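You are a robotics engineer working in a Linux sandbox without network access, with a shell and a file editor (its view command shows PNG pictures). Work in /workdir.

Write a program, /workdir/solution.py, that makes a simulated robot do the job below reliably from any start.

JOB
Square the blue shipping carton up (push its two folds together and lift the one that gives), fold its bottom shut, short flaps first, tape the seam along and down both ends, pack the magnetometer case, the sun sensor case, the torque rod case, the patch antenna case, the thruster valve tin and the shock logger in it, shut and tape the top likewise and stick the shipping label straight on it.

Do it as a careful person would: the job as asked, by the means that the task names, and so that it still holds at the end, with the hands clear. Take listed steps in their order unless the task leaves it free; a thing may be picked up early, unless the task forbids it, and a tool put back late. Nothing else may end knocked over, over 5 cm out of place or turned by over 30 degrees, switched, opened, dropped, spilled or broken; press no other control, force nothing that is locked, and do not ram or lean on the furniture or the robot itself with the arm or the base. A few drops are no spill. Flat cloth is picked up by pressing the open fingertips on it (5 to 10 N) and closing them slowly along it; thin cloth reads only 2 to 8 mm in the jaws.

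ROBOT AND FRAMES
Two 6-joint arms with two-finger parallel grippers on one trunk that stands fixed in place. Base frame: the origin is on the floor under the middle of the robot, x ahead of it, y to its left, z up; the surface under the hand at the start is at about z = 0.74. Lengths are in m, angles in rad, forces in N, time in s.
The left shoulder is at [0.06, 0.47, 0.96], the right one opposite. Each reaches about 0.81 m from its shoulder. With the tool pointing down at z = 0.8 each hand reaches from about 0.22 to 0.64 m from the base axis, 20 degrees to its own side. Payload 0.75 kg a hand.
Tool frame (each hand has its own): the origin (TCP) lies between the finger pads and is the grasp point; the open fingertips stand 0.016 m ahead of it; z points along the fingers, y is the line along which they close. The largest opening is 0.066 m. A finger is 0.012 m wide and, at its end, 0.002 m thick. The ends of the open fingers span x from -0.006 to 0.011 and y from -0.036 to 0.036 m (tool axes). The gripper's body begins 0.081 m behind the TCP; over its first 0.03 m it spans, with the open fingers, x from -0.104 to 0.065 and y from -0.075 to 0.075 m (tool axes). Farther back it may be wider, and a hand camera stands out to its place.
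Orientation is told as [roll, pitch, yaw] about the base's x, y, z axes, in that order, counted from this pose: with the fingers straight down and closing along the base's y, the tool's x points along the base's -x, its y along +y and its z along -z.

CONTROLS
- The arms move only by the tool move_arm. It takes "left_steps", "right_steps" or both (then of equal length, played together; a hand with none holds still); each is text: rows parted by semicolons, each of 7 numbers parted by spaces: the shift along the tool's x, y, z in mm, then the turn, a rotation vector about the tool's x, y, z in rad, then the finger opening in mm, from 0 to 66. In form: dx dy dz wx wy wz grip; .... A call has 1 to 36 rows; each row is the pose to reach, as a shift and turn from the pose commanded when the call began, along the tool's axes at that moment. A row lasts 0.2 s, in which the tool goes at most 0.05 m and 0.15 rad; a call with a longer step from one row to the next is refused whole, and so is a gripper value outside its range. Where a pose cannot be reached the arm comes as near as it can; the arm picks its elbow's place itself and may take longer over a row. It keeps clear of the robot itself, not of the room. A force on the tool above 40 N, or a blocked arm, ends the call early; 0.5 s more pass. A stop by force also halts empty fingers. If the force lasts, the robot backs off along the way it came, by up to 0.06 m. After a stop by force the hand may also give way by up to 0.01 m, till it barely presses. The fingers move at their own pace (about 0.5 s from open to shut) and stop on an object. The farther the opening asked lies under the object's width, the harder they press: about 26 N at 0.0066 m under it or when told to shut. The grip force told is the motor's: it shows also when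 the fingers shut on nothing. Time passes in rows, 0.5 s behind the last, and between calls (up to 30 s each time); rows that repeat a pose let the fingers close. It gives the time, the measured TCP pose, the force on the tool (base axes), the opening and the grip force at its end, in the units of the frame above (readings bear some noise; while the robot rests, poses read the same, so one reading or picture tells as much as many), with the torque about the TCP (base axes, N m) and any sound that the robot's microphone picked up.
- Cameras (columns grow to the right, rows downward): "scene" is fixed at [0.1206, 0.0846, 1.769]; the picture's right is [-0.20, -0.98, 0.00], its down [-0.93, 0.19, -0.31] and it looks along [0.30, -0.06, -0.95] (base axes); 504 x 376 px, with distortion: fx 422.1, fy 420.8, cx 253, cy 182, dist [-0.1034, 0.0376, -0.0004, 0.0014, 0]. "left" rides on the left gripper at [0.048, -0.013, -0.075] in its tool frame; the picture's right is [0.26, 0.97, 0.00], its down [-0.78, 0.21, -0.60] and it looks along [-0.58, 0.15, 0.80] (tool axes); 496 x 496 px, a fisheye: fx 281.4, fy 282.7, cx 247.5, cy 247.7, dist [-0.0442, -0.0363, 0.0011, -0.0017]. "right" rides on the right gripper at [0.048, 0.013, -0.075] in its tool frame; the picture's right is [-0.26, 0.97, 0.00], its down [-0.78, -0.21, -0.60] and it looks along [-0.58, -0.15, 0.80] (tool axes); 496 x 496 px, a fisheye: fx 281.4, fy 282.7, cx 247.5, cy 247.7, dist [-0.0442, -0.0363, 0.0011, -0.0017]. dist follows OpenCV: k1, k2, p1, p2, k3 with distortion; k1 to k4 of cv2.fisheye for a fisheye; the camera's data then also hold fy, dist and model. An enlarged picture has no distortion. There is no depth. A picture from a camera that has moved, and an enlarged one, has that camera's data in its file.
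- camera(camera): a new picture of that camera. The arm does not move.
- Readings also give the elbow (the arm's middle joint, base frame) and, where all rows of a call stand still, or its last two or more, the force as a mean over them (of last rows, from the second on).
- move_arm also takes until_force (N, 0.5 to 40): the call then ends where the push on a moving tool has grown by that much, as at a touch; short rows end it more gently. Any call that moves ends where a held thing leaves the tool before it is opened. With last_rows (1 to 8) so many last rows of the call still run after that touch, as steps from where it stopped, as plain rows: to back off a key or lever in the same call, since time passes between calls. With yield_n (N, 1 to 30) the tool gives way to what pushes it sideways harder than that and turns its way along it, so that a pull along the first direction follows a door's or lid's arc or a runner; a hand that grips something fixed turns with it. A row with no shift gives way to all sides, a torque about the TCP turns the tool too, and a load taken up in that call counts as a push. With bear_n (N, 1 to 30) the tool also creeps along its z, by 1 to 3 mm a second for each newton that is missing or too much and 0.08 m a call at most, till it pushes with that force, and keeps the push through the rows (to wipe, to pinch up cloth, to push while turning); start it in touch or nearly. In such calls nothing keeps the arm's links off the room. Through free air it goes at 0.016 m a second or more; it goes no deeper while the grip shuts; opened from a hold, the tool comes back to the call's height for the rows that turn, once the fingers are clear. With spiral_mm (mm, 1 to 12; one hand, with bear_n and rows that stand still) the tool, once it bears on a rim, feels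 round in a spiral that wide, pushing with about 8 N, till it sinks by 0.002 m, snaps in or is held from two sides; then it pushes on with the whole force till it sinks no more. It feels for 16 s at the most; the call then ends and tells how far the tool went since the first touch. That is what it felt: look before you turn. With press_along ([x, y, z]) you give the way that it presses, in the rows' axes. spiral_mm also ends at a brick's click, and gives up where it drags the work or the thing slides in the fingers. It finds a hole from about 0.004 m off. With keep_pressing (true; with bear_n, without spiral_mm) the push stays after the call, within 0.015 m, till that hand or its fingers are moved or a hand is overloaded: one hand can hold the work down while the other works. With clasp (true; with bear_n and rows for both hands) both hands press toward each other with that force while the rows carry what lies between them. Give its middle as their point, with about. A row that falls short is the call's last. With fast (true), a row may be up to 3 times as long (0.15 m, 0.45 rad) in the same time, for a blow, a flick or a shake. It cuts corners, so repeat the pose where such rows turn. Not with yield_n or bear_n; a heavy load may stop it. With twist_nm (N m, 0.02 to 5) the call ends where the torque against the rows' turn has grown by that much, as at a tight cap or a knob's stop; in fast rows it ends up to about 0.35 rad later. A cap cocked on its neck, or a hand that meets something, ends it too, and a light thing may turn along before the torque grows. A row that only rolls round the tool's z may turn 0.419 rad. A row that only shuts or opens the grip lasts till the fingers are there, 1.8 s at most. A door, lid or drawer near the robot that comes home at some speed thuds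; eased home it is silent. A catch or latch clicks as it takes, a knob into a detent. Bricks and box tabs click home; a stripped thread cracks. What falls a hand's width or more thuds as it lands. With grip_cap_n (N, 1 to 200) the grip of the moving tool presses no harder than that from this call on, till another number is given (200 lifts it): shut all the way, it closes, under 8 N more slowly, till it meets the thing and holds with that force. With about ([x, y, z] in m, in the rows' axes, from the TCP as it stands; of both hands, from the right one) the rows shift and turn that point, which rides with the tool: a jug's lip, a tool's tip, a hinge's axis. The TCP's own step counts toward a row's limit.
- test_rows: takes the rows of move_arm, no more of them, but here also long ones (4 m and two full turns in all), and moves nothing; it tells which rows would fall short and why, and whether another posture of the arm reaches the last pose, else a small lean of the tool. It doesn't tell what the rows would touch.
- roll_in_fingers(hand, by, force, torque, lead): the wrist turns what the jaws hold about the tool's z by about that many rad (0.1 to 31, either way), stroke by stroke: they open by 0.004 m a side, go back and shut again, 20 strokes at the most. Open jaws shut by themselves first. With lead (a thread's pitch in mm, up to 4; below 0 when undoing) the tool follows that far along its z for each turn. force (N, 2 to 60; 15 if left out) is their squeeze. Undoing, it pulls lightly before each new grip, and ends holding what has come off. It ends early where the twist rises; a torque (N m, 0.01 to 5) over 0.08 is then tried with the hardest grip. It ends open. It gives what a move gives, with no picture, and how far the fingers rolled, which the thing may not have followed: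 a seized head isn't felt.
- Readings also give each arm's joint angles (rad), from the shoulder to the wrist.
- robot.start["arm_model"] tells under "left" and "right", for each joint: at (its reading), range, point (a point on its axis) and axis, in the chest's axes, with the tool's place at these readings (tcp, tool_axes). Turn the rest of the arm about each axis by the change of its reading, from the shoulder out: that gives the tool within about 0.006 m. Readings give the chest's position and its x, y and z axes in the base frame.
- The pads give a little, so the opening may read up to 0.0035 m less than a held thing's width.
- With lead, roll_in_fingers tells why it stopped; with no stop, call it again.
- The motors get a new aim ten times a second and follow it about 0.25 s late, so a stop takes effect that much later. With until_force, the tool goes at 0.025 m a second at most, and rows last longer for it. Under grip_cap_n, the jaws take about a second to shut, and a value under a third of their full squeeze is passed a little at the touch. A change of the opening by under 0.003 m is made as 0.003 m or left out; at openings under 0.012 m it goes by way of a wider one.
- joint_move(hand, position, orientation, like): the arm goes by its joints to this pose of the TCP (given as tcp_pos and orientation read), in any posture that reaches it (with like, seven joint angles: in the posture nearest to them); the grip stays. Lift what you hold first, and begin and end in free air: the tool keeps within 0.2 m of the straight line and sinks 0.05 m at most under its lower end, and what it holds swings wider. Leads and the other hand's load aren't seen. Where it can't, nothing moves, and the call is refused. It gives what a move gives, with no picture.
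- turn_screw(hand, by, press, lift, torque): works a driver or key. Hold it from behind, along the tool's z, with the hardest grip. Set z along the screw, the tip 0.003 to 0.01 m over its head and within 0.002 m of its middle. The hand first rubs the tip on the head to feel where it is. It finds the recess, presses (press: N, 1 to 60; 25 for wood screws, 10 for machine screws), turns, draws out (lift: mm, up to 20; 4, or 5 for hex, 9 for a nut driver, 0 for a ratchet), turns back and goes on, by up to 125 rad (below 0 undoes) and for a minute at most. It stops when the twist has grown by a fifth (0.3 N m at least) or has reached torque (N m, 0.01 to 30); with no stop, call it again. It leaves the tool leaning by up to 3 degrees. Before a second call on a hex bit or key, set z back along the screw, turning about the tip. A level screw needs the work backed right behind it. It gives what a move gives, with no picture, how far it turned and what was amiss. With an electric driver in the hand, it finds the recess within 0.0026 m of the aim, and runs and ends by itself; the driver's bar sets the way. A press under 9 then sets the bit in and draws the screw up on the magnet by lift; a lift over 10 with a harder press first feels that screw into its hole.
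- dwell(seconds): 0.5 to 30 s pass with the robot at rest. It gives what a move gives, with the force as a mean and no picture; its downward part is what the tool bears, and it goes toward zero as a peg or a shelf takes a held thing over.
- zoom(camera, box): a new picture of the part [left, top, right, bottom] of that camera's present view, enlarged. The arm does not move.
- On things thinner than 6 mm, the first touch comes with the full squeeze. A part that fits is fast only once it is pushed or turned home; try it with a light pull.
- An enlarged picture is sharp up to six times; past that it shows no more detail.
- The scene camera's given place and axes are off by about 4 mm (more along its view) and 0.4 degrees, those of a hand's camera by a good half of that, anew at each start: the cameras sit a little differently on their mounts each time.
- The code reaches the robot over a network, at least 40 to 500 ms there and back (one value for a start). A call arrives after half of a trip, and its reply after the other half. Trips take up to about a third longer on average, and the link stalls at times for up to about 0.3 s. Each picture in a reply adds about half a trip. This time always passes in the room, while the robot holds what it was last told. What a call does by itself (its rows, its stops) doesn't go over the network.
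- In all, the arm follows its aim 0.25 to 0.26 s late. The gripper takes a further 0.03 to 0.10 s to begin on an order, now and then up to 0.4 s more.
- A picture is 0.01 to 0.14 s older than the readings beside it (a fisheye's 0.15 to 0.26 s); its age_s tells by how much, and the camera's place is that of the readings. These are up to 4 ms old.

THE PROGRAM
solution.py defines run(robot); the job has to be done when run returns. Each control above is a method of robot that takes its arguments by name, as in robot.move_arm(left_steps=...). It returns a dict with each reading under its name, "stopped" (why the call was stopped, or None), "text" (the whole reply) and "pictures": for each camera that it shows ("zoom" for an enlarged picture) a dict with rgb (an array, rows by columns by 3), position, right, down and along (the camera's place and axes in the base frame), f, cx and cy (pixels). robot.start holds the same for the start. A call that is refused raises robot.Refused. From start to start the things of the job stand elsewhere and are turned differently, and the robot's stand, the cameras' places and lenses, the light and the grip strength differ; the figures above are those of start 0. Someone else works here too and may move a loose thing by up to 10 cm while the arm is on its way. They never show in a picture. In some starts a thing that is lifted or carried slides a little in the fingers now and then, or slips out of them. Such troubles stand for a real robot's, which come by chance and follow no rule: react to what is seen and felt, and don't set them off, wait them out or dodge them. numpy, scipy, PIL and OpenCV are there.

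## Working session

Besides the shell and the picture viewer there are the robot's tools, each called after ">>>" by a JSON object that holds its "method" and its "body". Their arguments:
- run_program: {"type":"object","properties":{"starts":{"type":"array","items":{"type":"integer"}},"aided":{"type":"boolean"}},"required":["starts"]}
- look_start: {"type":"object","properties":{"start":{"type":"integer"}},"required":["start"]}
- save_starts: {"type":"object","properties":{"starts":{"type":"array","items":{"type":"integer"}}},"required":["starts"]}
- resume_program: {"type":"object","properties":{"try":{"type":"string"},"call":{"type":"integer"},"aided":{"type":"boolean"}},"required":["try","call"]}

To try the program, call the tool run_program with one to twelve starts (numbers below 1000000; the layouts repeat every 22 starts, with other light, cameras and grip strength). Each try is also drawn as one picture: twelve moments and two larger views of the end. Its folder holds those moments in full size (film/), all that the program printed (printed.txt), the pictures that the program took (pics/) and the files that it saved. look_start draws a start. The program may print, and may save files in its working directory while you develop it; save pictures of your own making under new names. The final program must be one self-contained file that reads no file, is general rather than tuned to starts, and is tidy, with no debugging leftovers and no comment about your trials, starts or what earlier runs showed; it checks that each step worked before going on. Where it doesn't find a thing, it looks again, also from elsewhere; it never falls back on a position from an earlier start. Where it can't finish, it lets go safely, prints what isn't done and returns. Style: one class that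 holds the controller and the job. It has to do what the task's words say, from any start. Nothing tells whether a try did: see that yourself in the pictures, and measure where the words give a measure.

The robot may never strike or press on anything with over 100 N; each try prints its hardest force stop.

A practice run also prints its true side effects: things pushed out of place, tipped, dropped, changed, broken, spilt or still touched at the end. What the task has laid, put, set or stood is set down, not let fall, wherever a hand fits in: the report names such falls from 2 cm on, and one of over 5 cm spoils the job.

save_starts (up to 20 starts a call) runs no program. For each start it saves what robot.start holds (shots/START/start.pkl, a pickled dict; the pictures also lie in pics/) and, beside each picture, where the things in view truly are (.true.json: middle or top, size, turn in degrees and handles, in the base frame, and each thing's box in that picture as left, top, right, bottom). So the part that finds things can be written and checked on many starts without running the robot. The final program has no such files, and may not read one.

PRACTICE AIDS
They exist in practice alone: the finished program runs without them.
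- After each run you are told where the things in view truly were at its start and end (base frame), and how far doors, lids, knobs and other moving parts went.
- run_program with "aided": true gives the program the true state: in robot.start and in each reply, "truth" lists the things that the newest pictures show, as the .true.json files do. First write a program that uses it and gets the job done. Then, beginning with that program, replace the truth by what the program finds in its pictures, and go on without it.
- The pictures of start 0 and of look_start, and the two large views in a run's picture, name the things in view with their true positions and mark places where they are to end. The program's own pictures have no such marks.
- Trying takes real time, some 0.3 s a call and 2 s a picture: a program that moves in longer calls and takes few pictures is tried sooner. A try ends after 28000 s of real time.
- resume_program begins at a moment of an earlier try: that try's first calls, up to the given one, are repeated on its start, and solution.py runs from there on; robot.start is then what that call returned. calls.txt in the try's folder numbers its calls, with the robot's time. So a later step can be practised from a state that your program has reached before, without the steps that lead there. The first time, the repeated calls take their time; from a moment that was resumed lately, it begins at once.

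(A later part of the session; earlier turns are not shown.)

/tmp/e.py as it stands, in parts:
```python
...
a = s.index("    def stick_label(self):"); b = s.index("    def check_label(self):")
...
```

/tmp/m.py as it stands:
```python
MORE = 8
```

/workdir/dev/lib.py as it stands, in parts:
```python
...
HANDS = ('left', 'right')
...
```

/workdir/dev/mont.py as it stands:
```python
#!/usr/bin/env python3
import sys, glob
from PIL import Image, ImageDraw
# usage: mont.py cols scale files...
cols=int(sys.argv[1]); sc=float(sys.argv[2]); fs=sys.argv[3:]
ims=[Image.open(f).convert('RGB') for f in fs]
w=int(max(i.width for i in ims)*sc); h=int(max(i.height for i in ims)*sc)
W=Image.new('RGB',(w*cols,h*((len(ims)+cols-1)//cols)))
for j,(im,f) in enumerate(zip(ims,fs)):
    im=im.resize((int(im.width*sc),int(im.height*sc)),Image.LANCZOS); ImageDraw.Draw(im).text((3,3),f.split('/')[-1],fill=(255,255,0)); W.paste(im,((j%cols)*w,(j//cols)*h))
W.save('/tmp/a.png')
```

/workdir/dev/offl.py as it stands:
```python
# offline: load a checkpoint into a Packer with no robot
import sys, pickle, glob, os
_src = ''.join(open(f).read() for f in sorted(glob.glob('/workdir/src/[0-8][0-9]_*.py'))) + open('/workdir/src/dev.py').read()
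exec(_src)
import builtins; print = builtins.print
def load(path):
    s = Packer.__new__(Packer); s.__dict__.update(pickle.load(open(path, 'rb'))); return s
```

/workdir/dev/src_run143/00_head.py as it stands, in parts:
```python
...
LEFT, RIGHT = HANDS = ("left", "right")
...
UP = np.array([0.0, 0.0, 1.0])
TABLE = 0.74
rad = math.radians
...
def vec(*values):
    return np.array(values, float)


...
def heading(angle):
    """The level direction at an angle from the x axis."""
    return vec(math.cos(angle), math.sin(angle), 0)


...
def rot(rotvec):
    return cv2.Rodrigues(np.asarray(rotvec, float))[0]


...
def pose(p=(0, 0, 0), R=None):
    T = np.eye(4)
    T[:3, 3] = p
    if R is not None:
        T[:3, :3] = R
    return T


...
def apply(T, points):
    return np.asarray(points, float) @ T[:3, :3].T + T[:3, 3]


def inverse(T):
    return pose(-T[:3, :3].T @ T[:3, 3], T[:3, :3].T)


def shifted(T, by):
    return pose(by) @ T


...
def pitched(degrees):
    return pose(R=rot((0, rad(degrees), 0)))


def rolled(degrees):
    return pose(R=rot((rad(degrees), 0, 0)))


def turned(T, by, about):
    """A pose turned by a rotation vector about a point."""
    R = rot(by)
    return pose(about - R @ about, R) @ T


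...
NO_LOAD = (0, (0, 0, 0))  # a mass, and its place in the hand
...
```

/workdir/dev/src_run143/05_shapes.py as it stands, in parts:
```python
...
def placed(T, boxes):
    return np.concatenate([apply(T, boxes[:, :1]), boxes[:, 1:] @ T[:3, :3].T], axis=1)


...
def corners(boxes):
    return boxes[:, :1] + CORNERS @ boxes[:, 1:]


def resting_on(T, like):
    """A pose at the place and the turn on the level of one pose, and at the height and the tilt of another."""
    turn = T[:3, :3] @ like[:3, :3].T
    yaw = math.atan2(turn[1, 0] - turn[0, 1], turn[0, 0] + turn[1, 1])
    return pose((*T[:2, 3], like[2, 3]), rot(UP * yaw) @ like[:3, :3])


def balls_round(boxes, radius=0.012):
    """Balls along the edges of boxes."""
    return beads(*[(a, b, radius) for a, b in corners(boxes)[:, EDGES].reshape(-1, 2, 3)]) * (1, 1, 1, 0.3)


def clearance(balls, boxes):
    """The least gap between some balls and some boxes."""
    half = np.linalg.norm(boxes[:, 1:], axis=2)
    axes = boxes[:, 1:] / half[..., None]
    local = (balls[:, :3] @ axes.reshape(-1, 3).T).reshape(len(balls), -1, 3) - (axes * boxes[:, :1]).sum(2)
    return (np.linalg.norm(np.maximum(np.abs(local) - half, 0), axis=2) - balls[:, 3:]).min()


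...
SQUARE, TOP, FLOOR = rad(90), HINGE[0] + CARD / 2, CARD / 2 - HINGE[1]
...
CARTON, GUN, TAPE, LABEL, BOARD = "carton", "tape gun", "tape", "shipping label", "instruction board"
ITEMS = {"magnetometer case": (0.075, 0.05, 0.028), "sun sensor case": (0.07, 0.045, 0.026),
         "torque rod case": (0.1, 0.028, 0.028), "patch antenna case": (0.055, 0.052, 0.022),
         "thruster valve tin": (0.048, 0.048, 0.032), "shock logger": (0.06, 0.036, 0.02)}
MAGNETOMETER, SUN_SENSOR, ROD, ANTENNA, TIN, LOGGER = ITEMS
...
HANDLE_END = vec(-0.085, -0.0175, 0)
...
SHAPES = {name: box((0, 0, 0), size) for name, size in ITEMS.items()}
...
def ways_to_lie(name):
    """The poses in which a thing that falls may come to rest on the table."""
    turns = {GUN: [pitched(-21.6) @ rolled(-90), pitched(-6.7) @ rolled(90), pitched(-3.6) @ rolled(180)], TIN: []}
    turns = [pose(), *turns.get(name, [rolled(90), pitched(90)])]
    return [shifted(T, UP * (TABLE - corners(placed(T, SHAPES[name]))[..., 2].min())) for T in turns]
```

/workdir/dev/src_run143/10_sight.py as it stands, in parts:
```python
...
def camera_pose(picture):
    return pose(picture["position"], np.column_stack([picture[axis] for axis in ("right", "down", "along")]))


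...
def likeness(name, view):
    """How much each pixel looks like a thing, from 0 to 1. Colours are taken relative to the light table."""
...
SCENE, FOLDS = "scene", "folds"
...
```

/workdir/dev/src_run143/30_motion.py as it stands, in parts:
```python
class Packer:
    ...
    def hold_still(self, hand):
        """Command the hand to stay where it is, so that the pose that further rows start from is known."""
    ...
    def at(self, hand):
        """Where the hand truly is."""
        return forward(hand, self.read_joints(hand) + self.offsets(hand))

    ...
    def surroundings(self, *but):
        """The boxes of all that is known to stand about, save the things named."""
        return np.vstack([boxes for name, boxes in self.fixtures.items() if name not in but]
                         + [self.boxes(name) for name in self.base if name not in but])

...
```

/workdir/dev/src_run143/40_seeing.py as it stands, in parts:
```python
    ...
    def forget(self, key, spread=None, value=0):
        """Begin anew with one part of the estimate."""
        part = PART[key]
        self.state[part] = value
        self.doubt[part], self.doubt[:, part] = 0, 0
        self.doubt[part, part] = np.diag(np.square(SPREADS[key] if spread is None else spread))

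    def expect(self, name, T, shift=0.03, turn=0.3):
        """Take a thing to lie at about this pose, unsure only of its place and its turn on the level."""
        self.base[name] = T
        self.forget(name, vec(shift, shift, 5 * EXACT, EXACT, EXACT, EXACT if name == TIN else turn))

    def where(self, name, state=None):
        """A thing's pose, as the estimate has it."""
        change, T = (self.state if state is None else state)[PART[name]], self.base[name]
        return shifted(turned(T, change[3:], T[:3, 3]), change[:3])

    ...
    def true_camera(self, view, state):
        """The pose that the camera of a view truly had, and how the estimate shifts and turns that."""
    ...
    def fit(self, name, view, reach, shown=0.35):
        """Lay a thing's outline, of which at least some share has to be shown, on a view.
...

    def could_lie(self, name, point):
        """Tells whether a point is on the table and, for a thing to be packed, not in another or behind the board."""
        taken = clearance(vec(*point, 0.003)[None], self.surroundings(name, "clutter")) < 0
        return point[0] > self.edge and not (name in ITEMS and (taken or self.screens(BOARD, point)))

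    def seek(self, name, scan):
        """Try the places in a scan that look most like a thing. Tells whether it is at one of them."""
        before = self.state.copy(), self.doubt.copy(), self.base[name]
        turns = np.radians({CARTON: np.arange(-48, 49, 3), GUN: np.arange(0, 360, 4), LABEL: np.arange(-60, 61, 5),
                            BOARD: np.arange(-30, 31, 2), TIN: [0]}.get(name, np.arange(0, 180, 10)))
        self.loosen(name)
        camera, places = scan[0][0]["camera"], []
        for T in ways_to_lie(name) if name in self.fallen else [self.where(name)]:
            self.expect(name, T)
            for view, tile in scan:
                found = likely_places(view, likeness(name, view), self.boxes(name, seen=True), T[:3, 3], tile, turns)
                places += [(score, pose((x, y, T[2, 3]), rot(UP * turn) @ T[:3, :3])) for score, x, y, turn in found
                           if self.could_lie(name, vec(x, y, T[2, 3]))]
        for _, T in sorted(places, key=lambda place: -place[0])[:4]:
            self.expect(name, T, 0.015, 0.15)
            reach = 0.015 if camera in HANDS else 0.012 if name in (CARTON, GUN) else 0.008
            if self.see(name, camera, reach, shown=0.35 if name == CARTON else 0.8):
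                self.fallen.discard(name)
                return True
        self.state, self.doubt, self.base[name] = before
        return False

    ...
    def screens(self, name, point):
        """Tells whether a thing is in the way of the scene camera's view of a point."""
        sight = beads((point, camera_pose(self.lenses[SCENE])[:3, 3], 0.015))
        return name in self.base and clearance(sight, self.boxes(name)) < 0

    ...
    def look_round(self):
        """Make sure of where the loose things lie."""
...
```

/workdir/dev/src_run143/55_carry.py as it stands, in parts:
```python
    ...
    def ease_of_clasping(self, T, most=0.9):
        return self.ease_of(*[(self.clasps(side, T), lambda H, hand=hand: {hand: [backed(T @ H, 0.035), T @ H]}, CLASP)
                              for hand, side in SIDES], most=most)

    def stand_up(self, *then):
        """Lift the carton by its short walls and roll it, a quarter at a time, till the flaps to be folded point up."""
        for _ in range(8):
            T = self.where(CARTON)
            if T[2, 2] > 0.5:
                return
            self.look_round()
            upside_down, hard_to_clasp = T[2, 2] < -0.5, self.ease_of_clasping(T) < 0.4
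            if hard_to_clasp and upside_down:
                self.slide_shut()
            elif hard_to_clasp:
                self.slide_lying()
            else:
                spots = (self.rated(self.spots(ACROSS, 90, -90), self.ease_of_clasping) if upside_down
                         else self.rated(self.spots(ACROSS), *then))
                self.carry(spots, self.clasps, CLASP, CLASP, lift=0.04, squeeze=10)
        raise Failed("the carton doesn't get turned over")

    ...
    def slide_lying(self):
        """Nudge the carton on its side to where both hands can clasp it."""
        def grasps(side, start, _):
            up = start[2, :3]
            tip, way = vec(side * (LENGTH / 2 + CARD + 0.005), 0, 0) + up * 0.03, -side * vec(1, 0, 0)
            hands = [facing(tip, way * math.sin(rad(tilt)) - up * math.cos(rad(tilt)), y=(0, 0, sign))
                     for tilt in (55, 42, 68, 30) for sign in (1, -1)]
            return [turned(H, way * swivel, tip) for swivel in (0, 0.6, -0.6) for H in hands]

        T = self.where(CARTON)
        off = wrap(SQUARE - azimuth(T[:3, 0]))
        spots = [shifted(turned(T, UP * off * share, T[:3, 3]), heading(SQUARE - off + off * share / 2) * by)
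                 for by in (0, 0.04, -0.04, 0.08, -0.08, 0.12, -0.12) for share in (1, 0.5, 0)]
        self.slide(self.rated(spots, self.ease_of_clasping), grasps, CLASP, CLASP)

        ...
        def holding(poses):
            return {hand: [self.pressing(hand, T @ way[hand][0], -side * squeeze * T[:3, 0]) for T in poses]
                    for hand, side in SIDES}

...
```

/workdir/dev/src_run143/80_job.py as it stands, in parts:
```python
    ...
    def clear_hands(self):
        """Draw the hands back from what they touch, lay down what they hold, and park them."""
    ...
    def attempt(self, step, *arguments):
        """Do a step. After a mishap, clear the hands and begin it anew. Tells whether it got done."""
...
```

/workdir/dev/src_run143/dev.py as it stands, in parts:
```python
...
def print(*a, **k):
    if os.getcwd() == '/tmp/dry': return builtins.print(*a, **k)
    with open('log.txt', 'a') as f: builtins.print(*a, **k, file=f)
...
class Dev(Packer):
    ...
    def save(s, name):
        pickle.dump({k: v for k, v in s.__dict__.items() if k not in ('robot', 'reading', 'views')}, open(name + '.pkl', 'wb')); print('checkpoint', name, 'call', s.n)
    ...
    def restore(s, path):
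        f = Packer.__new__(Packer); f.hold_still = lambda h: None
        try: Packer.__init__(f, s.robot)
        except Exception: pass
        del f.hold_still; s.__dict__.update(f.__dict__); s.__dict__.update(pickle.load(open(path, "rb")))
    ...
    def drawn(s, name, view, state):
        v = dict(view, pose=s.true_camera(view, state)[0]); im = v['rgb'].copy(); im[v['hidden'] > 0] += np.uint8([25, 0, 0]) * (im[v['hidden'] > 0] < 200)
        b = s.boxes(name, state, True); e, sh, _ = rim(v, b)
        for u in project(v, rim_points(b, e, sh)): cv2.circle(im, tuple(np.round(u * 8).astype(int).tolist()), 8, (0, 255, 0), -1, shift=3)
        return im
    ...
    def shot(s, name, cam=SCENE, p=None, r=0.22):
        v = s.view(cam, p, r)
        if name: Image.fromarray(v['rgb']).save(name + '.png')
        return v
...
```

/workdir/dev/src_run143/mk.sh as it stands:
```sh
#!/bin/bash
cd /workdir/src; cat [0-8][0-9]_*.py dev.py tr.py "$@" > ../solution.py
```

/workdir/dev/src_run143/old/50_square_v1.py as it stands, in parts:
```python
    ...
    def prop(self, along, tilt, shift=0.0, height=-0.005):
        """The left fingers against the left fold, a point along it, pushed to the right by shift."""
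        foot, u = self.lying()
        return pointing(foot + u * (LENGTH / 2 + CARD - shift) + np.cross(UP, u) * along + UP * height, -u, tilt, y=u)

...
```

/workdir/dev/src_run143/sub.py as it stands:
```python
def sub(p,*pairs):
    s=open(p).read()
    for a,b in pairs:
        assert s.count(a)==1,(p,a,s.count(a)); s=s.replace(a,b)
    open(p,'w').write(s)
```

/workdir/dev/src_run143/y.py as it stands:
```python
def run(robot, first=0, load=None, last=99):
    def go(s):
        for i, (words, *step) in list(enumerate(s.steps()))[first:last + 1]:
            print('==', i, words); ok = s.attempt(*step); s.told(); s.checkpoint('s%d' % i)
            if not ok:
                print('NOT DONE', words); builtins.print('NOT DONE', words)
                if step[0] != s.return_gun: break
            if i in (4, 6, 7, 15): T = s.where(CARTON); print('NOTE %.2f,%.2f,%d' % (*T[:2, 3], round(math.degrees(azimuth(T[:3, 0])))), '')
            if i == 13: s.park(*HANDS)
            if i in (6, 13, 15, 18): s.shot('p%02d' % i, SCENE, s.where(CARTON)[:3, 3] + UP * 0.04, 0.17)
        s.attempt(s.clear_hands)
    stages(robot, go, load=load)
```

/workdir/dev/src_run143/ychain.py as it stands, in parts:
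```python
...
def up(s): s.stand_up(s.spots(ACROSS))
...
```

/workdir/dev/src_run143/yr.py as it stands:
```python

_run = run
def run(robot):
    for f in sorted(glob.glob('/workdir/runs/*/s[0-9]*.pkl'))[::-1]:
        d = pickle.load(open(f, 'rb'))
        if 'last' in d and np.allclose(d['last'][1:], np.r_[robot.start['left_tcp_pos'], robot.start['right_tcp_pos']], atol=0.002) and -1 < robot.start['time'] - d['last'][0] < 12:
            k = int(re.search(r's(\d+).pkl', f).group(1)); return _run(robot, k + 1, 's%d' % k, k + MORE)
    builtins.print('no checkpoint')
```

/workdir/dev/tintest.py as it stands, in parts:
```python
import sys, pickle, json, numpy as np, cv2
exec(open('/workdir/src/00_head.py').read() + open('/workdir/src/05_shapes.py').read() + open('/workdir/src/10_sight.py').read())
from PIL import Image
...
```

```bash
cd /workdir/src; cat 10_sight.py
```

```text
# ---------------------------------------------------------------- pictures
# A view is an enlarged picture, which has no distortion: rgb, the camera's pose, its focal length and its centre.

def camera_pose(picture):
    return pose(picture["position"], np.column_stack([picture[axis] for axis in ("right", "down", "along")]))


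def project(view, points):
    """The pixels at which a view shows some points."""
    p = apply(inverse(view["pose"]), points)
    return view["centre"] + view["f"] * p[..., :2] / np.maximum(p[..., 2:], 0.004)


def on_level(view, pixels, z):
    """The points at a height that a view shows at some pixels."""
    rays = np.c_[(np.reshape(pixels, (-1, 2)) - view["centre"]) / view["f"], np.ones(np.size(pixels) // 2)]
    rays, eye = rays @ view["pose"][:3, :3].T, view["pose"][:3, 3]
    return eye + rays * (z - eye[2]) / rays[:, 2:]


def lens_pixels(lens, p):
    """Where points, given in a camera's own axes, lie in its plain picture."""
    off = np.linalg.norm(p[:, :2], axis=1, keepdims=True) + 1e-9
    r = np.minimum(np.arctan2(off, p[:, 2:]), 1.1)
    if lens.get("model") != "fisheye":
        r = np.tan(r)
    k1, k2 = lens.get("dist", (0, 0))[:2]
    return vec(lens["cx"], lens["cy"]) + lens["f"] * p[:, :2] / off * r * (1 + k1 * r ** 2 + k2 * r ** 4)


def sample(image, pixels):
    at = np.asarray(pixels, np.float32).reshape(-1, pixels.shape[-2], 2)
    values = cv2.remap(image, at, None, cv2.INTER_LINEAR, borderMode=cv2.BORDER_REPLICATE)
    return values.reshape(pixels.shape[:-1] + image.shape[2:])


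def filled(shape, outlines):
    """A mask in which the convex hull of each set of pixels is filled."""
    mask = np.zeros(shape, np.uint8)
    for outline in np.clip(outlines, -8000, 8000):
        cv2.fillConvexPoly(mask, cv2.convexHull(np.round(outline * 8).astype(np.int32)), 255, shift=3)
    return mask


def silhouette(view, boxes):
    points = corners(boxes)
    ahead = (apply(inverse(view["pose"]), points)[..., 2] > 0.01).sum(1) >= 4
    return filled(view["rgb"].shape[:2], project(view, points[ahead]))


def out_of_sight(view, pixels):
    beyond = (pixels < 1) | (pixels > np.subtract(view["hidden"].shape[::-1], 2))
    return (sample(view["hidden"], pixels) > 0) | beyond.any(-1)


def rim(view, boxes, count=140):
    """Points on the outline of boxes: their edges, their shares along these, and their normals in the picture."""
    mask = silhouette(view, boxes)
    contours = cv2.findContours(mask, cv2.RETR_LIST, cv2.CHAIN_APPROX_NONE)[0]
    pixels = np.vstack([c[:, 0] for c in contours] + [np.zeros((2, 2))])
    pixels = pixels[::1 + len(pixels) // count]
    ends = corners(boxes)[:, EDGES].reshape(-1, 2, 3)
    a, b = project(view, ends).transpose(1, 0, 2)
    share = np.clip(((pixels[:, None] - a) * (b - a)).sum(2) / (((b - a) ** 2).sum(1) + 1e-9), 0, 1)
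    miss = np.linalg.norm(a + share[..., None] * (b - a) - pixels[:, None], axis=2)
    edge = miss.argmin(1)
    share = share[np.arange(len(edge)), edge]
    normal = unit((b - a)[edge, ::-1] * (1, -1) + 1e-9)
    across = sample(mask, pixels[:, None] + normal[:, None] * vec(-5, -2.5, 2.5, 5)[:, None]) > 127
    good = (across[:, :2] != across[:, 2:][:, ::-1]).all(1) & (across[:, 0] == across[:, 1]) & (miss.min(1) < 1.5)
    near, far = np.maximum(apply(inverse(view["pose"]), ends[edge])[..., 2].T, 0.004)
    share = share * near / (share * near + (1 - share) * far)
    return edge[good], share[good, None], (normal * np.where(across[:, :1], 1, -1))[good]


def rim_points(boxes, edge, share):
    ends = corners(boxes)[:, EDGES].reshape(-1, 2, 3)[edge]
    return ends[:, 0] * (1 - share) + ends[:, 1] * share


def find_edges(view, likeness, pixels, normals, reach):
    """How far along its normal each pixel is from where the likeness ends (or nan), and whether it is in sight."""
    step = np.maximum(reach / 10, 1)
    t = np.arange(-14, 15)
    at = pixels[:, None] + normals[:, None] * (step[:, None] * t)[..., None]
    like, colour, hidden = sample(likeness, at), sample(view["rgb"].astype(np.float32), at), out_of_sight(view, at)
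    k, rows = np.arange(4, len(t) - 4), np.arange(len(pixels))
    blind = hidden[:, k - 3] | hidden[:, k] | hidden[:, k + 3]
    drop = np.where(blind, 0, sum(like[:, k - j] - like[:, k + j] for j in (1, 2, 3)) / 3)
    best = (drop - 0.25 * np.abs(t[k]) * (step / reach)[:, None]).argmax(1)
    strip = colour[rows[:, None], k[best, None] + np.arange(-4, 5)]
    inner, outer = strip[:, :2].mean(1, keepdims=True), strip[:, -2:].mean(1, keepdims=True)
    cover = ((strip[:, 2:7] - outer) * (inner - outer)).sum(2) / (((inner - outer) ** 2).sum(2) + 1)
    offset = (t[k[best]] - 2.5 + np.clip(cover, 0, 1).sum(1)) * step
    return np.where(drop[rows, best] > 0.4, offset, np.nan), ~blind[:, len(k) // 2]


HUES = {CARTON: (210, 25), BOARD: (210, 25), GUN: (15, 30), TAPE: (30, 20), MAGNETOMETER: (137, 30),
        SUN_SENSOR: (48, 12), ROD: (260, 25), LOGGER: (23, 13)}  # each coloured thing's hue and its spread, in degrees


def circle(middle, radius):
    return middle + [radius * heading(turn) for turn in np.radians(np.arange(0, 360, 10))]


def tin_lids(view, image):
    """The middles of grey lids that bear the tin's white label, which shows more plainly than a lid's own edge."""
    z, light = TABLE + ITEMS[TIN][2], image.min(2)
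    scale = view["f"] / math.dist(on_level(view, np.divide(light.shape[::-1], 2), z)[0], view["pose"][:3, 3])
    fine, close, wide = [np.ones((1 + 2 * round(size * scale / 2),) * 2, np.uint8) for size in (0.004, 0.012, 0.04)]
    ground = cv2.morphologyEx(cv2.morphologyEx(light, cv2.MORPH_CLOSE, fine), cv2.MORPH_OPEN, wide)
    white = (light > 0.72 * cv2.dilate(light, close)) & (light > 1.35 * ground)
    for outline in cv2.findContours(np.uint8(white), cv2.RETR_LIST, cv2.CHAIN_APPROX_SIMPLE)[0]:
        middle, sides, _ = cv2.minAreaRect(np.float32(on_level(view, outline, z)[:, :2] * 1000))
        if np.allclose(sorted(sides), (24, 34), atol=4.5):
            middle = vec(*np.divide(middle, 1000), z)
            lid = sample(image, project(view, circle(middle, 0.022))) / np.percentile(sample(light, outline[:, 0]), 90)
            if 0.25 < np.median(lid.max(1)) < 0.58 and np.median(np.ptp(lid, axis=1)) < 0.2:
                yield middle


def likeness(name, view):
    """How much each pixel looks like a thing, from 0 to 1. Colours are taken relative to the light table."""
    image = cv2.GaussianBlur(view["rgb"].astype(np.float32), (0, 0), 0.7)
    plain = image[np.ptp(image, axis=2) < 0.25 * image.max(2)]
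    if len(plain) > 1000:
        image = image * 160 / np.percentile(plain, 75, axis=0).astype(np.float32)
    hue, saturation, value = cv2.split(cv2.cvtColor(image / 160, cv2.COLOR_RGB2HSV))
    if name == TIN:
        grey = np.clip((0.75 - value) / 0.22, 0, 1) * np.clip((0.25 - saturation) / 0.1, 0, 1) * (value > 0.28)
        for middle in tin_lids(view, image):
            lid, near = [filled(grey.shape, [project(view, circle(middle, radius))]) > 0 for radius in (0.024, 0.036)]
            grey[near] = lid[near]
        return grey
    if name == LABEL:
        return np.clip((image.min(2) / 160 - 0.4) / 0.45, 0, 1)
    saturation *= value / (value + 0.08)
    vivid, dark = np.clip((saturation - 0.15) / 0.2, 0, 1), np.clip((0.55 - value) / 0.25, 0, 1)
    own = dark * (value < 0.3) * (1 - vivid)
    if name != ANTENNA:
        own = vivid * np.clip((HUES[name][1] - np.abs(wrap(hue - HUES[name][0], 360))) / 5, 0, 1)
    if name in (*ITEMS, BOARD):
        band = 2 + int(0.005 * view["f"] / (view["pose"][2, 3] - TABLE))
        return np.maximum(vivid, dark) * (cv2.dilate(cv2.blur(own, (2, 2)), None, iterations=band) > 0.3)
    return np.maximum(own, dark * (1 - vivid)) if name == GUN else own


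def around(point, reach):
    """The square area round a point, as two corners."""
    return np.array([point[:2] - reach, point[:2] + reach])


def level_grid(low, high, cell, z):
    x, y = np.meshgrid(*[np.arange(a, b, cell) for a, b in zip(low, high)])
    return np.stack([x, y, np.full_like(x, z)], axis=2)


def likely_places(view, like, boxes, middle, area, turns):
    """The best few (score, x, y, turn) in an area at which boxes, turned about a middle, would match a view."""
    size = np.linalg.norm(corners(boxes) - middle, axis=2).max()
    cell = max(0.0015, size / 60)
    half = int(1.6 * size / cell) + 5
    grid = level_grid(area[0] - half * cell, area[1] + half * cell, cell, middle[2])
    pixels = project(view, grid)
    level = sample(like, pixels) * (sample(view["hidden"], pixels) == 0)
    ray = grid.mean((0, 1)) - view["pose"][:3, 3]
    scores = []
    for turn in turns:
        points = (corners(boxes) - middle) @ rot(UP * turn).T
        mask = filled((2 * half + 1,) * 2, (points - points[..., 2:] * ray / ray[2])[..., :2] / cell + half) // 255
        inner, outer = mask - cv2.erode(mask, None, iterations=3), cv2.dilate(mask, None, iterations=4) - mask
        scores.append(cv2.filter2D(level, -1, inner / inner.sum() - outer / outer.sum())[half:-half, half:-half])
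    best, places = np.max(scores, axis=0), []
    while len(places) < 3 and best.max() > 0.12:
        row, column = np.unravel_index(best.argmax(), best.shape)
        turn = turns[np.argmax([score[row, column] for score in scores])]
        places.append((best[row, column], *grid[row + half, column + half, :2], turn))
        cv2.circle(best, (int(column), int(row)), half // 2, 0, -1)
    return places


def table_edge(view):
    """The x of the table's near edge, or None if too little of it is shown.

    It is the last place, going away from the robot, where the level grows much lighter.
    """
    pixels = project(view, EDGE_STRIP)
    pixels = pixels[~out_of_sight(view, pixels).any(1)]
    if len(pixels) < 80:
        return None
    light = sample(view["rgb"].max(2).astype(np.float32), pixels)
    rise = np.percentile(light[:, 5:] - light[:, :-5], 35, axis=0) / np.median(light[:, -10:])
    return EDGE_STRIP[0, 2 + np.flatnonzero(rise >= min(0.1, rise.max()))[-1], 0]


EDGE_STRIP = level_grid((0.15, -0.5), (0.38, 0.5), 0.002, TABLE)  # where the table's near edge is looked for


# What is estimated on the way: each arm's zero points and the play in its joints, each camera's shift and turn on
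# its mount, each thing's shift and turn from where it was taken to be, and the carton's shear and upper flaps.
SCENE, FOLDS = "scene", "folds"
SPREADS = {FOLDS: np.ones(5), ("mount", SCENE): vec(0.003, 0.003, 0.006, 0.005, 0.005, 0.005),
           **{("mount", hand): vec(0.0015, 0.0015, 0.0015, 0.003, 0.003, 0.003) for hand in HANDS},
           **{("zero", hand): vec(0.015, 0.012, 0.012, 0.045, 0.04, 0.04) for hand in HANDS},
           **{("play", hand): vec(0.003, 0.003, 0.003, 0.005, 0.005, 0.005) for hand in HANDS},
           **{name: np.ones(6) for name in (CARTON, *SHAPES)}}
PART = {key: slice(end - len(spread), end)
        for (key, spread), end in zip(SPREADS.items(), np.cumsum([len(s) for s in SPREADS.values()]))}
EXACT = 1e-4  # the spread of what is taken as known
ENOUGH = 0.55  # the share of its outline that has to fit for a thing to count as seen
LYING, STANDING = [0.15] + [0.02] * 4, [0.04] + [0.15] * 4  # how unsure a guess at the shear and the flaps is
```

```bash
cd /workdir/src; PYTHONPATH=. python3 - <<'E'
from sub import sub
sub('05_shapes.py',('''    """The poses in which a thing that falls may come to rest on the table."""
    turns = {GUN: [pitched(-21.6) @ rolled(-90), pitched(-6.7) @ rolled(90), pitched(-3.6) @ rolled(180)], TIN: []}
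    turns = [pose(), *turns.get(name, [rolled(90), pitched(90)])]
''','''    """The poses in which a thing that falls may come to rest on the table, the gun also with its handle propped up."""
    gun = (-21.6, -90), (-6.7, 90), (-3.6, 180), *itertools.product((13, 22, 31, 40), (0, 180))
    turns = [pitched(pitch) @ rolled(roll) for pitch, roll in ((0, 0), *{GUN: gun, TIN: ()}.get(name, ON_EDGE))]
'''))
E
python3 - <<'E'
import re
p='/workdir/src/05_shapes.py'; s=open(p).read()
s=s.replace('''    turns = [pitched(pitch) @ rolled(roll) for pitch, roll in ((0, 0), *{GUN: gun, TIN: ()}.get(name, ON_EDGE))]
''','''    tilts = (0, 0), *{GUN: gun, TIN: ()}.get(name, ((0, 90), (90, 0)))
    turns = [pitched(pitch) @ rolled(roll) for pitch, roll in tilts]
''')
open(p,'w').write(s)
E
PYTHONPATH=. python3 - <<'E'
from sub import sub
sub('40_seeing.py',('''    def could_lie(self, name, point):
        """Tells whether a point is on the table and, for a thing to be packed, not in another or behind the board."""
        taken = clearance(vec(*point, 0.003)[None], self.surroundings(name, "clutter")) < 0
        return point[0] > self.edge and not (name in ITEMS and (taken or self.screens(BOARD, point)))
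''','''    def could_lie(self, name, T):
        """Tells whether a thing could be at a pose.

        All are on the table, those to be packed neither in another nor behind the board; a raised handle needs a prop.
        """
        point, others = T[:3, 3], self.surroundings(name, "clutter")
        if name == GUN and T[2, 0] < -0.15:
            return clearance(balls_round(placed(T, SHAPES[GUN][:1])), others) < 0.015
        taken = clearance(vec(*point, 0.003)[None], others) < 0
        return point[0] > self.edge and not (name in ITEMS and (taken or self.screens(BOARD, point)))
'''),('''                places += [(score, pose((x, y, T[2, 3]), rot(UP * turn) @ T[:3, :3])) for score, x, y, turn in found
                           if self.could_lie(name, vec(x, y, T[2, 3]))]
        for _, T in sorted(places, key=lambda place: -place[0])[:4]:
''','''                places += [(score, pose((x, y, T[2, 3]), rot(UP * turn) @ T[:3, :3])) for score, x, y, turn in found]
        for T in [T for _, T in sorted(places, key=lambda place: -place[0]) if self.could_lie(name, T)][:4]:
'''))
sub('55_carry.py',('''        for _ in range(8):
            T = self.where(CARTON)
            if T[2, 2] > 0.5:
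                return
            self.look_round()
            upside_down, hard_to_clasp = T[2, 2] < -0.5, self.ease_of_clasping(T) < 0.4
''','''        wanted = 0.4
        for _ in range(8):
            T = self.where(CARTON)
            if T[2, 2] > 0.5:
                return
            self.look_round()
            upside_down, hard_to_clasp = T[2, 2] < -0.5, self.ease_of_clasping(T) < wanted
            wanted = wanted - 0.15 if hard_to_clasp else 0.4
'''),('''        spots = [shifted(turned(T, UP * off * share, T[:3, 3]), heading(SQUARE - off + off * share / 2) * by)
                 for by in (0, 0.04, -0.04, 0.08, -0.08, 0.12, -0.12) for share in (1, 0.5, 0)]
''','''        spots = [shifted(turned(T, UP * turn, T[:3, 3]), heading(SQUARE - off + turn / 2) * by)
                 for by in (0, 0.04, -0.04, 0.08, -0.08, 0.12, -0.12)
                 for turn in (off, off / 2, 0, off + 0.12, off - 0.12)]
'''))
E
grep -n "could_lie" *.py; awk 'length>120' [0-8][0-9]_*.py
cat > /tmp/g.py <<'E'
def run(robot):
    s = Dev(robot, True); s.restore('/workdir/runs/144_start158/s14.pkl')
    def go(s):
        s.holding[RIGHT], s.held[RIGHT], s.load[RIGHT] = None, [], NO_LOAD; s.grip[RIGHT] = 0.04
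        s.expect(GUN, resting_on(s.at(RIGHT) @ inverse(s.holds[GUN]), s.taken_from.pop(GUN))); s.fallen.add(GUN)
        for h in HANDS: s.hold_still(h)
        s.clear_hands(); print(s.attempt(s.return_gun)); s.shot('end', SCENE, (0.45, -0.3, 0.76), 0.3)
    try: go(s)
    except Exception: print(traceback.format_exc())
E
./mk.sh /tmp/g.py
```

```text
40_seeing.py:157:    def could_lie(self, name, T):
40_seeing.py:180:        for T in [T for _, T in sorted(places, key=lambda place: -place[0]) if self.could_lie(name, T)][:4]:
```

>>> {"method": "resume_program", "body": {"try": "144_start158", "call": 526}}

```text
start 158: the program ran to its end; ended at 2017 s after 434 calls; force stops 0; side effects: none; picture: runs/145_start158/film.png
truly, at the start (base frame, m): blue shipping carton middle [0.355, 0.014, 0.742], turned -77.0 degrees; magnetometer case middle [0.452, 0.347, 0.754], turned 130.0 degrees; blue shipping carton inside top [0.311, 0.004, 0.828], turned -77.0 degrees; sun sensor case middle [0.295, 0.361, 0.753], turned -83.0 degrees; torque rod case middle [0.651, 0.191, 0.754], turned -94.0 degrees; patch antenna case middle [0.435, 0.251, 0.751], turned -99.0 degrees; thruster valve tin middle [0.584, 0.301, 0.756], turned -6.0 degrees; shock logger middle [0.367, 0.467, 0.75], turned 113.0 degrees; shipping label middle [0.728, -0.36, 0.815], turned -74.0 degrees; blue shipping carton left wall middle [0.347, 0.048, 0.749], turned to 2.0 degrees (shut 90.0, open 0.0); blue shipping carton left bottom flap middle [0.259, 0.028, 0.749], turned to 0.0 degrees (shut 90.0, open 0.0); blue shipping carton front bottom flap middle [0.263, -0.007, 0.742], turned to 0.0 degrees (shut 90.0, open 0.0); blue shipping carton left top flap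 middle [0.435, 0.068, 0.749], turned to 0.0 degrees (shut 90.0, open 0.0); blue shipping carton front top flap middle [0.446, 0.034, 0.742], turned to 0.0 degrees (shut 90.0, open 0.0); blue shipping carton back wall middle [0.392, -0.152, 0.752], turned to 178.0 degrees (shut 90.0, open 0.0); blue shipping carton back bottom flap middle [0.301, -0.173, 0.752], turned to 0.0 degrees (shut 90.0, open 0.0)
truly, at the end (base frame, m): blue shipping carton middle [0.394, -0.027, 0.792], turned -30.0 degrees; magnetometer case middle [0.432, -0.106, 0.761], turned 147.0 degrees; blue shipping carton inside top [0.351, -0.103, 0.748], turned -30.0 degrees; sun sensor case middle [0.365, -0.065, 0.758], turned 149.0 degrees; torque rod case middle [0.387, -0.161, 0.761], turned -27.0 degrees; patch antenna case middle [0.299, -0.027, 0.758], turned 156.0 degrees; thruster valve tin middle [0.316, -0.124, 0.761], turned 47.0 degrees; shock logger middle [0.264, -0.089, 0.757], turned -36.0 degrees; shipping label middle [0.728, -0.36, 0.815], turned -74.0 degrees
truly, parts that move: blue shipping carton left wall turns from 90 (shut) to 0 (open) degrees: 2 at the start, 2 to 135 on the way, 90.9 at the end; blue shipping carton left bottom flap turns from 90 (shut) to 0 (open) degrees: 0 at the start, 0 to 149.8 on the way, 89.7 at the end; blue shipping carton front bottom flap turns from 90 (shut) to 0 (open) degrees: 0 at the start, -0.2 to 90.3 on the way, 90 at the end; blue shipping carton left top flap turns from 90 (shut) to 0 (open) degrees: 0 at the start, 0 to 143.6 on the way, 89.9 at the end; blue shipping carton front top flap turns from 90 (shut) to 0 (open) degrees: 0 at the start, 0 to 90.3 on the way, 90.2 at the end; blue shipping carton back wall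 turns from 90 (shut) to 0 (open) degrees: 178 at the start, 45 to 178 on the way, 89.1 at the end; blue shipping carton back bottom flap turns from 90 (shut) to 0 (open) degrees: 0 at the start, -0.8 to 90.3 on the way, 90 at the end; blue shipping carton back top flap turns from 90 (shut) to 0 (open) degrees: 0 at the start, -0.9 to 90.3 on the way, 90 at the end
```

```bash
cd /workdir; head -30 runs/145_start158/log.txt | cut -c1-150; sort -k5 -n -r runs/145_start158/log.txt | grep "fit tape" | head -5; ls runs/145_start158/pics | head -12; python3 dev/mont.py 3 1 $(ls runs/145_start158/f00*.png | head -2) runs/145_start158/end.png
```

```text
  [525] fit tape scene 0.46 [ 0.523 -0.25   0.823] -52.9  
  [526] fit tape scene 0.45 [ 0.528 -0.252  0.802] -55.5  
  [527] fit tape scene 0.44 [ 0.542 -0.259  0.768] -57.5  
  [528] fit tape scene 0.22 [ 0.591 -0.309  0.768] 141.9  
  [530] fit tape scene 0.42 [ 0.525 -0.252  0.823] -52.7  
  [531] fit tape scene 0.44 [ 0.529 -0.252  0.802] -55.3  
  [532] fit tape scene 0.41 [ 0.542 -0.259  0.768] -57.6  
  [533] fit tape scene 0.26 [ 0.591 -0.309  0.768] 142.2  
  [538] fit tape right 0.18 [ 0.578 -0.318  0.789] 167.3  [ 0.7 -0.1  0.  -1.3 -1.  -4.5]
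  [540] fit tape right 0.21 [ 0.575 -0.31   0.802] 124.7  [ 0.7 -0.1  0.  -1.4 -1.  -4.5]
  [542] fit tape right 0.16 [ 0.577 -0.319  0.802] 148.6  [ 0.7 -0.1 -0.  -1.3 -1.  -4.5]
  [544] fit tape right 0.17 [ 0.534 -0.308  0.768] 68.9  [ 0.7 -0.1  0.  -1.3 -1.  -4.5]
  [549] fit tape right 0.53 [ 0.536 -0.253  0.802] -59.9  [ 0.7  0.   0.1 -1.3 -0.9 -4.5]
  [551] fit tape right 0.31 [ 0.552 -0.245  0.768] -72.8  [ 0.7  0.   0.1 -1.3 -0.9 -4.5]
  [553] fit tape right 0.36 [ 0.529 -0.256  0.823] -52.8  [ 0.7 -0.1 -0.  -1.3 -1.  -4.5]
  [555] fit tape right 0.12 [ 0.502 -0.213  0.784] 112.6  [ 0.7 -0.1  0.  -1.3 -1.  -4.5]
  [560] fit tape right 0.12 [ 0.578 -0.446  0.768] -118.0  [ 0.7 -0.1  0.  -1.3 -1.  -4.5]
  [562] fit tape right 0.01 [ 0.569 -0.47   0.768] -115.7  [ 0.7 -0.1  0.  -1.3 -1.  -4.5]
  [567] fit tape right 0.10 [ 0.458 -0.321  0.789] 178.4  [ 0.7 -0.1 -0.  -1.3 -1.1 -4.5]
  [569] fit tape right 0.05 [ 0.474 -0.346  0.768] 11.4  [ 0.7 -0.1  0.  -1.3 -1.  -4.5]
  [574] fit tape right 0.21 [ 0.592 -0.31   0.768] 135.8  [ 0.7  0.   0.1 -1.4 -1.  -4.5]
  [576] fit tape right 0.26 [ 0.58  -0.313  0.802] 129.4  [ 0.7 -0.1 -0.  -1.3 -1.  -4.5]
  [578] fit tape right 0.09 [ 0.592 -0.322  0.789] 162.9  [ 0.7 -0.1 -0.  -1.3 -1.  -4.5]
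  [580] fit tape right 0.17 [ 0.585 -0.309  0.768] 165.7  [ 0.7  0.   0.1 -1.3 -1.  -4.5]
  [585] fit tape right 0.09 [ 0.476 -0.226  0.802] 28.4  [ 0.7 -0.   0.1 -1.3 -0.9 -4.5]
  [587] fit tape right 0.09 [ 0.441 -0.326  0.789] -143.9  [ 0.7 -0.   0.1 -1.3 -0.9 -4.5]
  [589] fit tape right 0.07 [ 0.452 -0.33   0.784] -141.1  [ 0.7 -0.1 -0.  -1.3 -1.1 -4.5]
  [591] fit tape right 0.22 [ 0.471 -0.237  0.768] -83.3  [ 0.7 -0.1  0.  -1.3 -1.  -4.5]
  [596] fit tape right 0.23 [ 0.667 -0.337  0.768] -164.3  [ 0.7 -0.1 -0.  -1.4 -1.1 -4.5]
  [598] fit tape right 0.31 [ 0.55  -0.258  0.768] -59.5  [ 0.7  0.   0.1 -1.4 -1.  -4.5]
  [761] fit tape right 0.54 [ 0.536 -0.253  0.802] -59.9  [ 0.7  0.   0.1 -1.3 -0.9 -4.5]
  [871] fit tape right 0.53 [ 0.536 -0.253  0.802] -60.1  [ 0.7  0.   0.1 -1.3 -0.9 -4.5]
  [549] fit tape right 0.53 [ 0.536 -0.253  0.802] -59.9  [ 0.7  0.   0.1 -1.3 -0.9 -4.5]
  [653] fit tape right 0.51 [ 0.536 -0.253  0.802] -59.9  [ 0.7  0.1  0.1 -1.3 -0.9 -4.5]
  [848] fit tape scene 0.50 [ 0.528 -0.252  0.802] -55.2  
1001_zoom.json
1001_zoom.png
1003_zoom.json
1003_zoom.png
1006_zoom.json
1006_zoom.png
1008_zoom.json
1008_zoom.png
1010_zoom.json
1010_zoom.png
1012_zoom.json
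1012_zoom.pngls: cannot access 'runs/145_start158/f00*.png': No such file or directory
```

View /tmp/a.png

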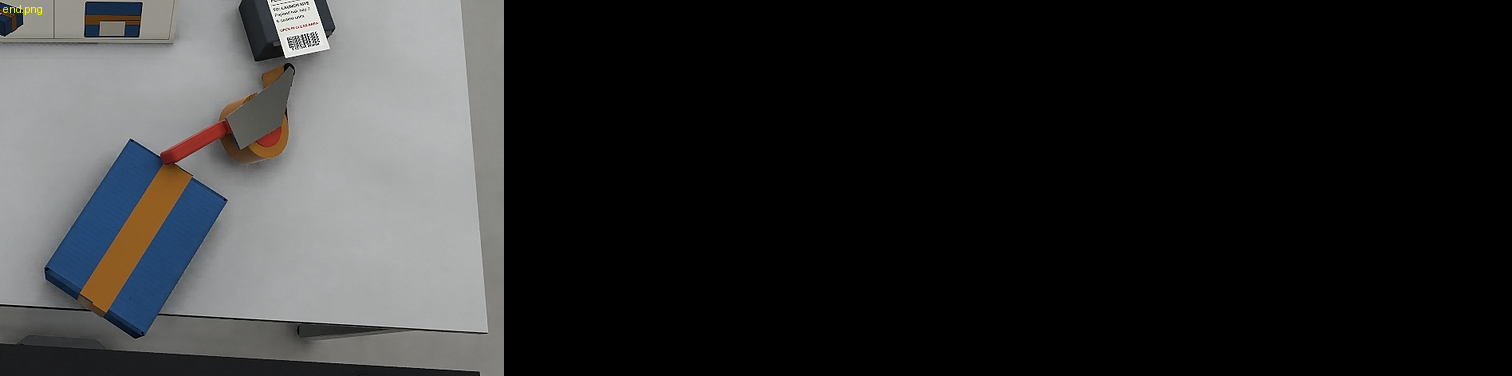

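```bash
cd /workdir; python3 dev/mont.py 4 1 runs/145_start158/f0525_tape.png runs/145_start158/f0526_tape.png runs/145_start158/f0549_tape.png runs/145_start158/f0553_tape.png; grep -h "fit tape" runs/1[0-9][0-9]_start*/log.txt | awk '$8+0>0.755 && $5>0.55 {print}' | grep -v "0.769\]" | grep scene | head -20
```

```text
(no output)
```

View /tmp/a.png

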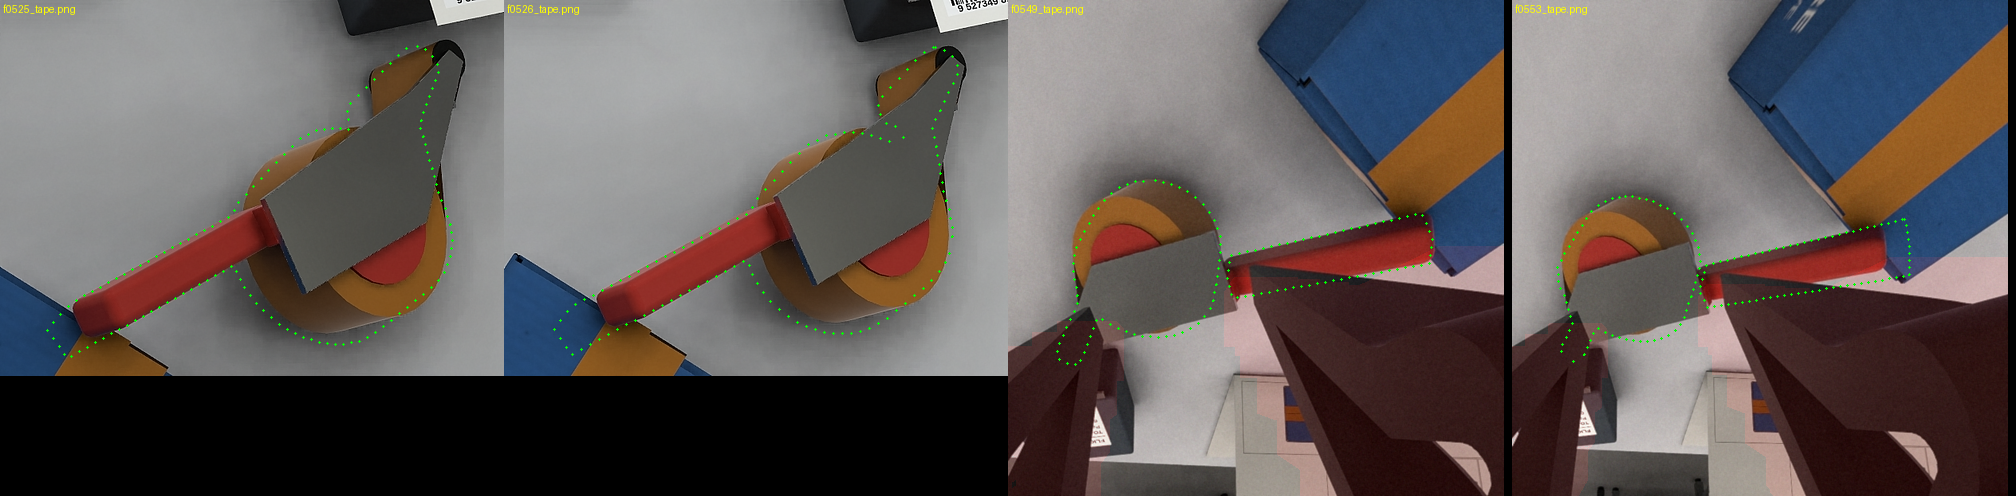

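```bash
cd /workdir; ls runs/145_start158/pics | sort -n | head -12 | tr '\n' ' '; cat runs/145_start158/pics/$(ls runs/145_start158/pics | sort -n | grep json | head -3 | tail -1) | head -c 600; sed -n 527,540p runs/145_start158/calls.txt
```

```text
588_zoom.json 588_zoom.png 589_zoom.json 589_zoom.png 590_zoom.json 590_zoom.png 591_zoom.json 591_zoom.png 592_zoom.json 592_zoom.png 593_zoom.json 593_zoom.png {"position": [0.1514, 0.0006, 1.8486], "right": [0.0637, -0.998, 0.0], "down": [-0.9726, -0.062, -0.224], "along": [0.2236, 0.0143, -0.9746], "f": 1880.1, "cx": -186.5, "cy": 438.7, "age_s": 0.04}527 1312.6 s joint_move
528 1313.4 s joint_move
529 1320.3 s move_arm
530 1320.4 s zoom
531 1327.9 s zoom
532 1328.2 s zoom
533 1328.5 s zoom
534 1328.9 s zoom
535 1329.2 s zoom
536 1336.6 s zoom
537 1336.9 s zoom
538 1337.2 s zoom
539 1337.6 s zoom
540 1341.1 s move_arm
```

```bash
cd /workdir; cat > /tmp/t.py <<'E'
exec(open('/workdir/dev/offl.py').read())
s=load('runs/144_start158/s14.pkl')
def V(n):
    p=json.load(open(f'runs/145_start158/pics/{n}_zoom.json')); rgb=np.array(Image.open(f'runs/145_start158/pics/{n}_zoom.png').convert('RGB'))
    v=dict(camera=SCENE,rgb=rgb,told=camera_pose(p),f=p['f'],centre=vec(p['cx'],p['cy']),joints=False); v['pose']=s.true_camera(v,s.state)[0]; v['hidden']=np.zeros(rgb.shape[:2],np.uint8); return v
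v=V(591); ims=[]
for pitch in (13,22,31,40):
  for free in (0,1):
    T=pitched(pitch)@rolled(180); T=shifted(T, UP*(TABLE-corners(placed(T,SHAPES[GUN]))[...,2].min()))
    T=pose((0.53,-0.252,T[2,3]), rot(UP*rad(-56))@T[:3,:3]); s.expect(GUN,T,0.015,0.15)
    if free: s.forget(GUN, vec(.015,.015,.008,.1,.1,.15))
    sh,st,_=s.fit(GUN,v,0.012,0.8); G=s.where(GUN,st)
    print(pitch,free,round(sh,2),G[:3,3],np.degrees(Rotation.from_matrix(G[:3,:3]).as_euler('xyz')), apply(G,HANDLE_END))
    if free: ims.append(Dev.drawn(s,GUN,v,st))
Image.fromarray(np.hstack(ims+[np.uint8(np.dstack([likeness(GUN,v)*255]*3))])).resize((2000,300)).save('/tmp/a.png')
E
python3 /tmp/t.py
```

```text
13 0 0.41 [ 0.53  -0.253  0.802] [180.     13.    -54.814] [ 0.496 -0.175  0.821]
13 1 0.44 [ 0.533 -0.256  0.8  ] [-170.296   16.208  -54.44 ] [ 0.5   -0.18   0.827]
22 0 0.46 [ 0.526 -0.253  0.823] [180.     22.    -52.263] [ 0.492 -0.18   0.855]
22 1 0.49 [ 0.529 -0.257  0.821] [-176.993   27.329  -51.416] [ 0.495 -0.188  0.861]
31 0 0.49 [ 0.521 -0.252  0.843] [180.     31.    -50.726] [ 0.489 -0.185  0.886]
31 1 0.52 [ 0.522 -0.254  0.84 ] [-174.997   30.517  -50.702] [ 0.49  -0.187  0.884]
40 0 0.34 [ 0.515 -0.249  0.86 ] [180.     40.    -49.031] [ 0.486 -0.189  0.914]
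40 1 0.46 [ 0.517 -0.251  0.854] [-173.999   33.924  -49.929] [ 0.486 -0.187  0.903]
```

View /tmp/a.png

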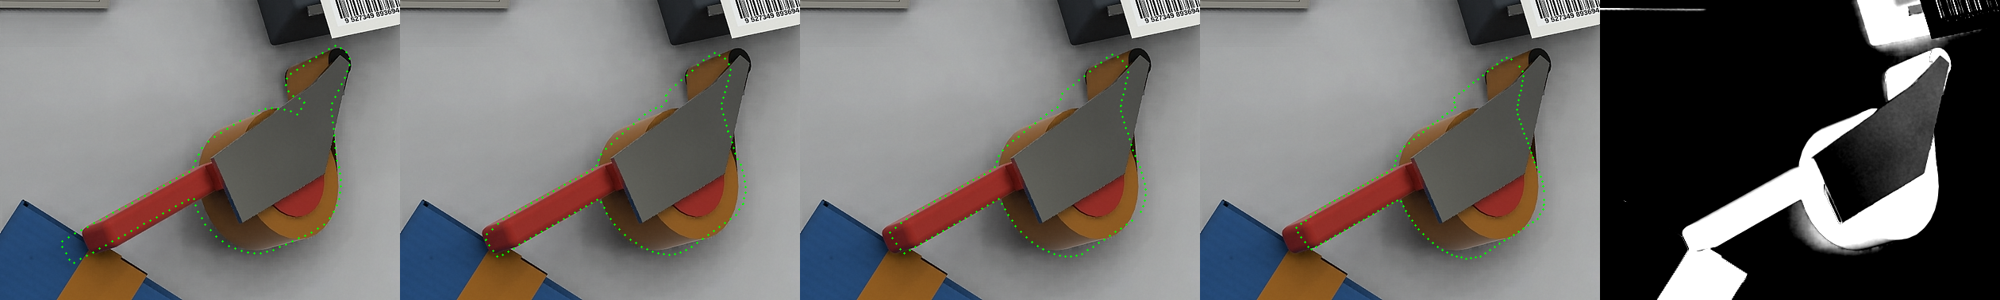

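```bash
cd /workdir/src; cp ../dev/src_run143/05_shapes.py ../dev/src_run143/40_seeing.py .; diff -r . ../dev/src_run143 | grep -v pyc | head -40; grep checkpoint ../runs/144_start161/log.txt; echo "MORE = 2" > /tmp/m.py; ./mk.sh y.py yr.py /tmp/m.py
```

```text
diff -r ./55_carry.py ../dev/src_run143/55_carry.py
53d52
<         wanted = 0.4
59,60c58
<             upside_down, hard_to_clasp = T[2, 2] < -0.5, self.ease_of_clasping(T) < wanted
<             wanted = wanted - 0.15 if hard_to_clasp else 0.4
---
>             upside_down, hard_to_clasp = T[2, 2] < -0.5, self.ease_of_clasping(T) < 0.4
86,88c84,85
<         spots = [shifted(turned(T, UP * turn, T[:3, 3]), heading(SQUARE - off + turn / 2) * by)
<                  for by in (0, 0.04, -0.04, 0.08, -0.08, 0.12, -0.12)
<                  for turn in (off, off / 2, 0, off + 0.12, off - 0.12)]
---
>         spots = [shifted(turned(T, UP * off * share, T[:3, 3]), heading(SQUARE - off + off * share / 2) * by)
>                  for by in (0, 0.04, -0.04, 0.08, -0.08, 0.12, -0.12) for share in (1, 0.5, 0)]
checkpoint s0 call 33
checkpoint s1 call 45
checkpoint s2 call 48
checkpoint s3 call 89
checkpoint s4 call 681
```

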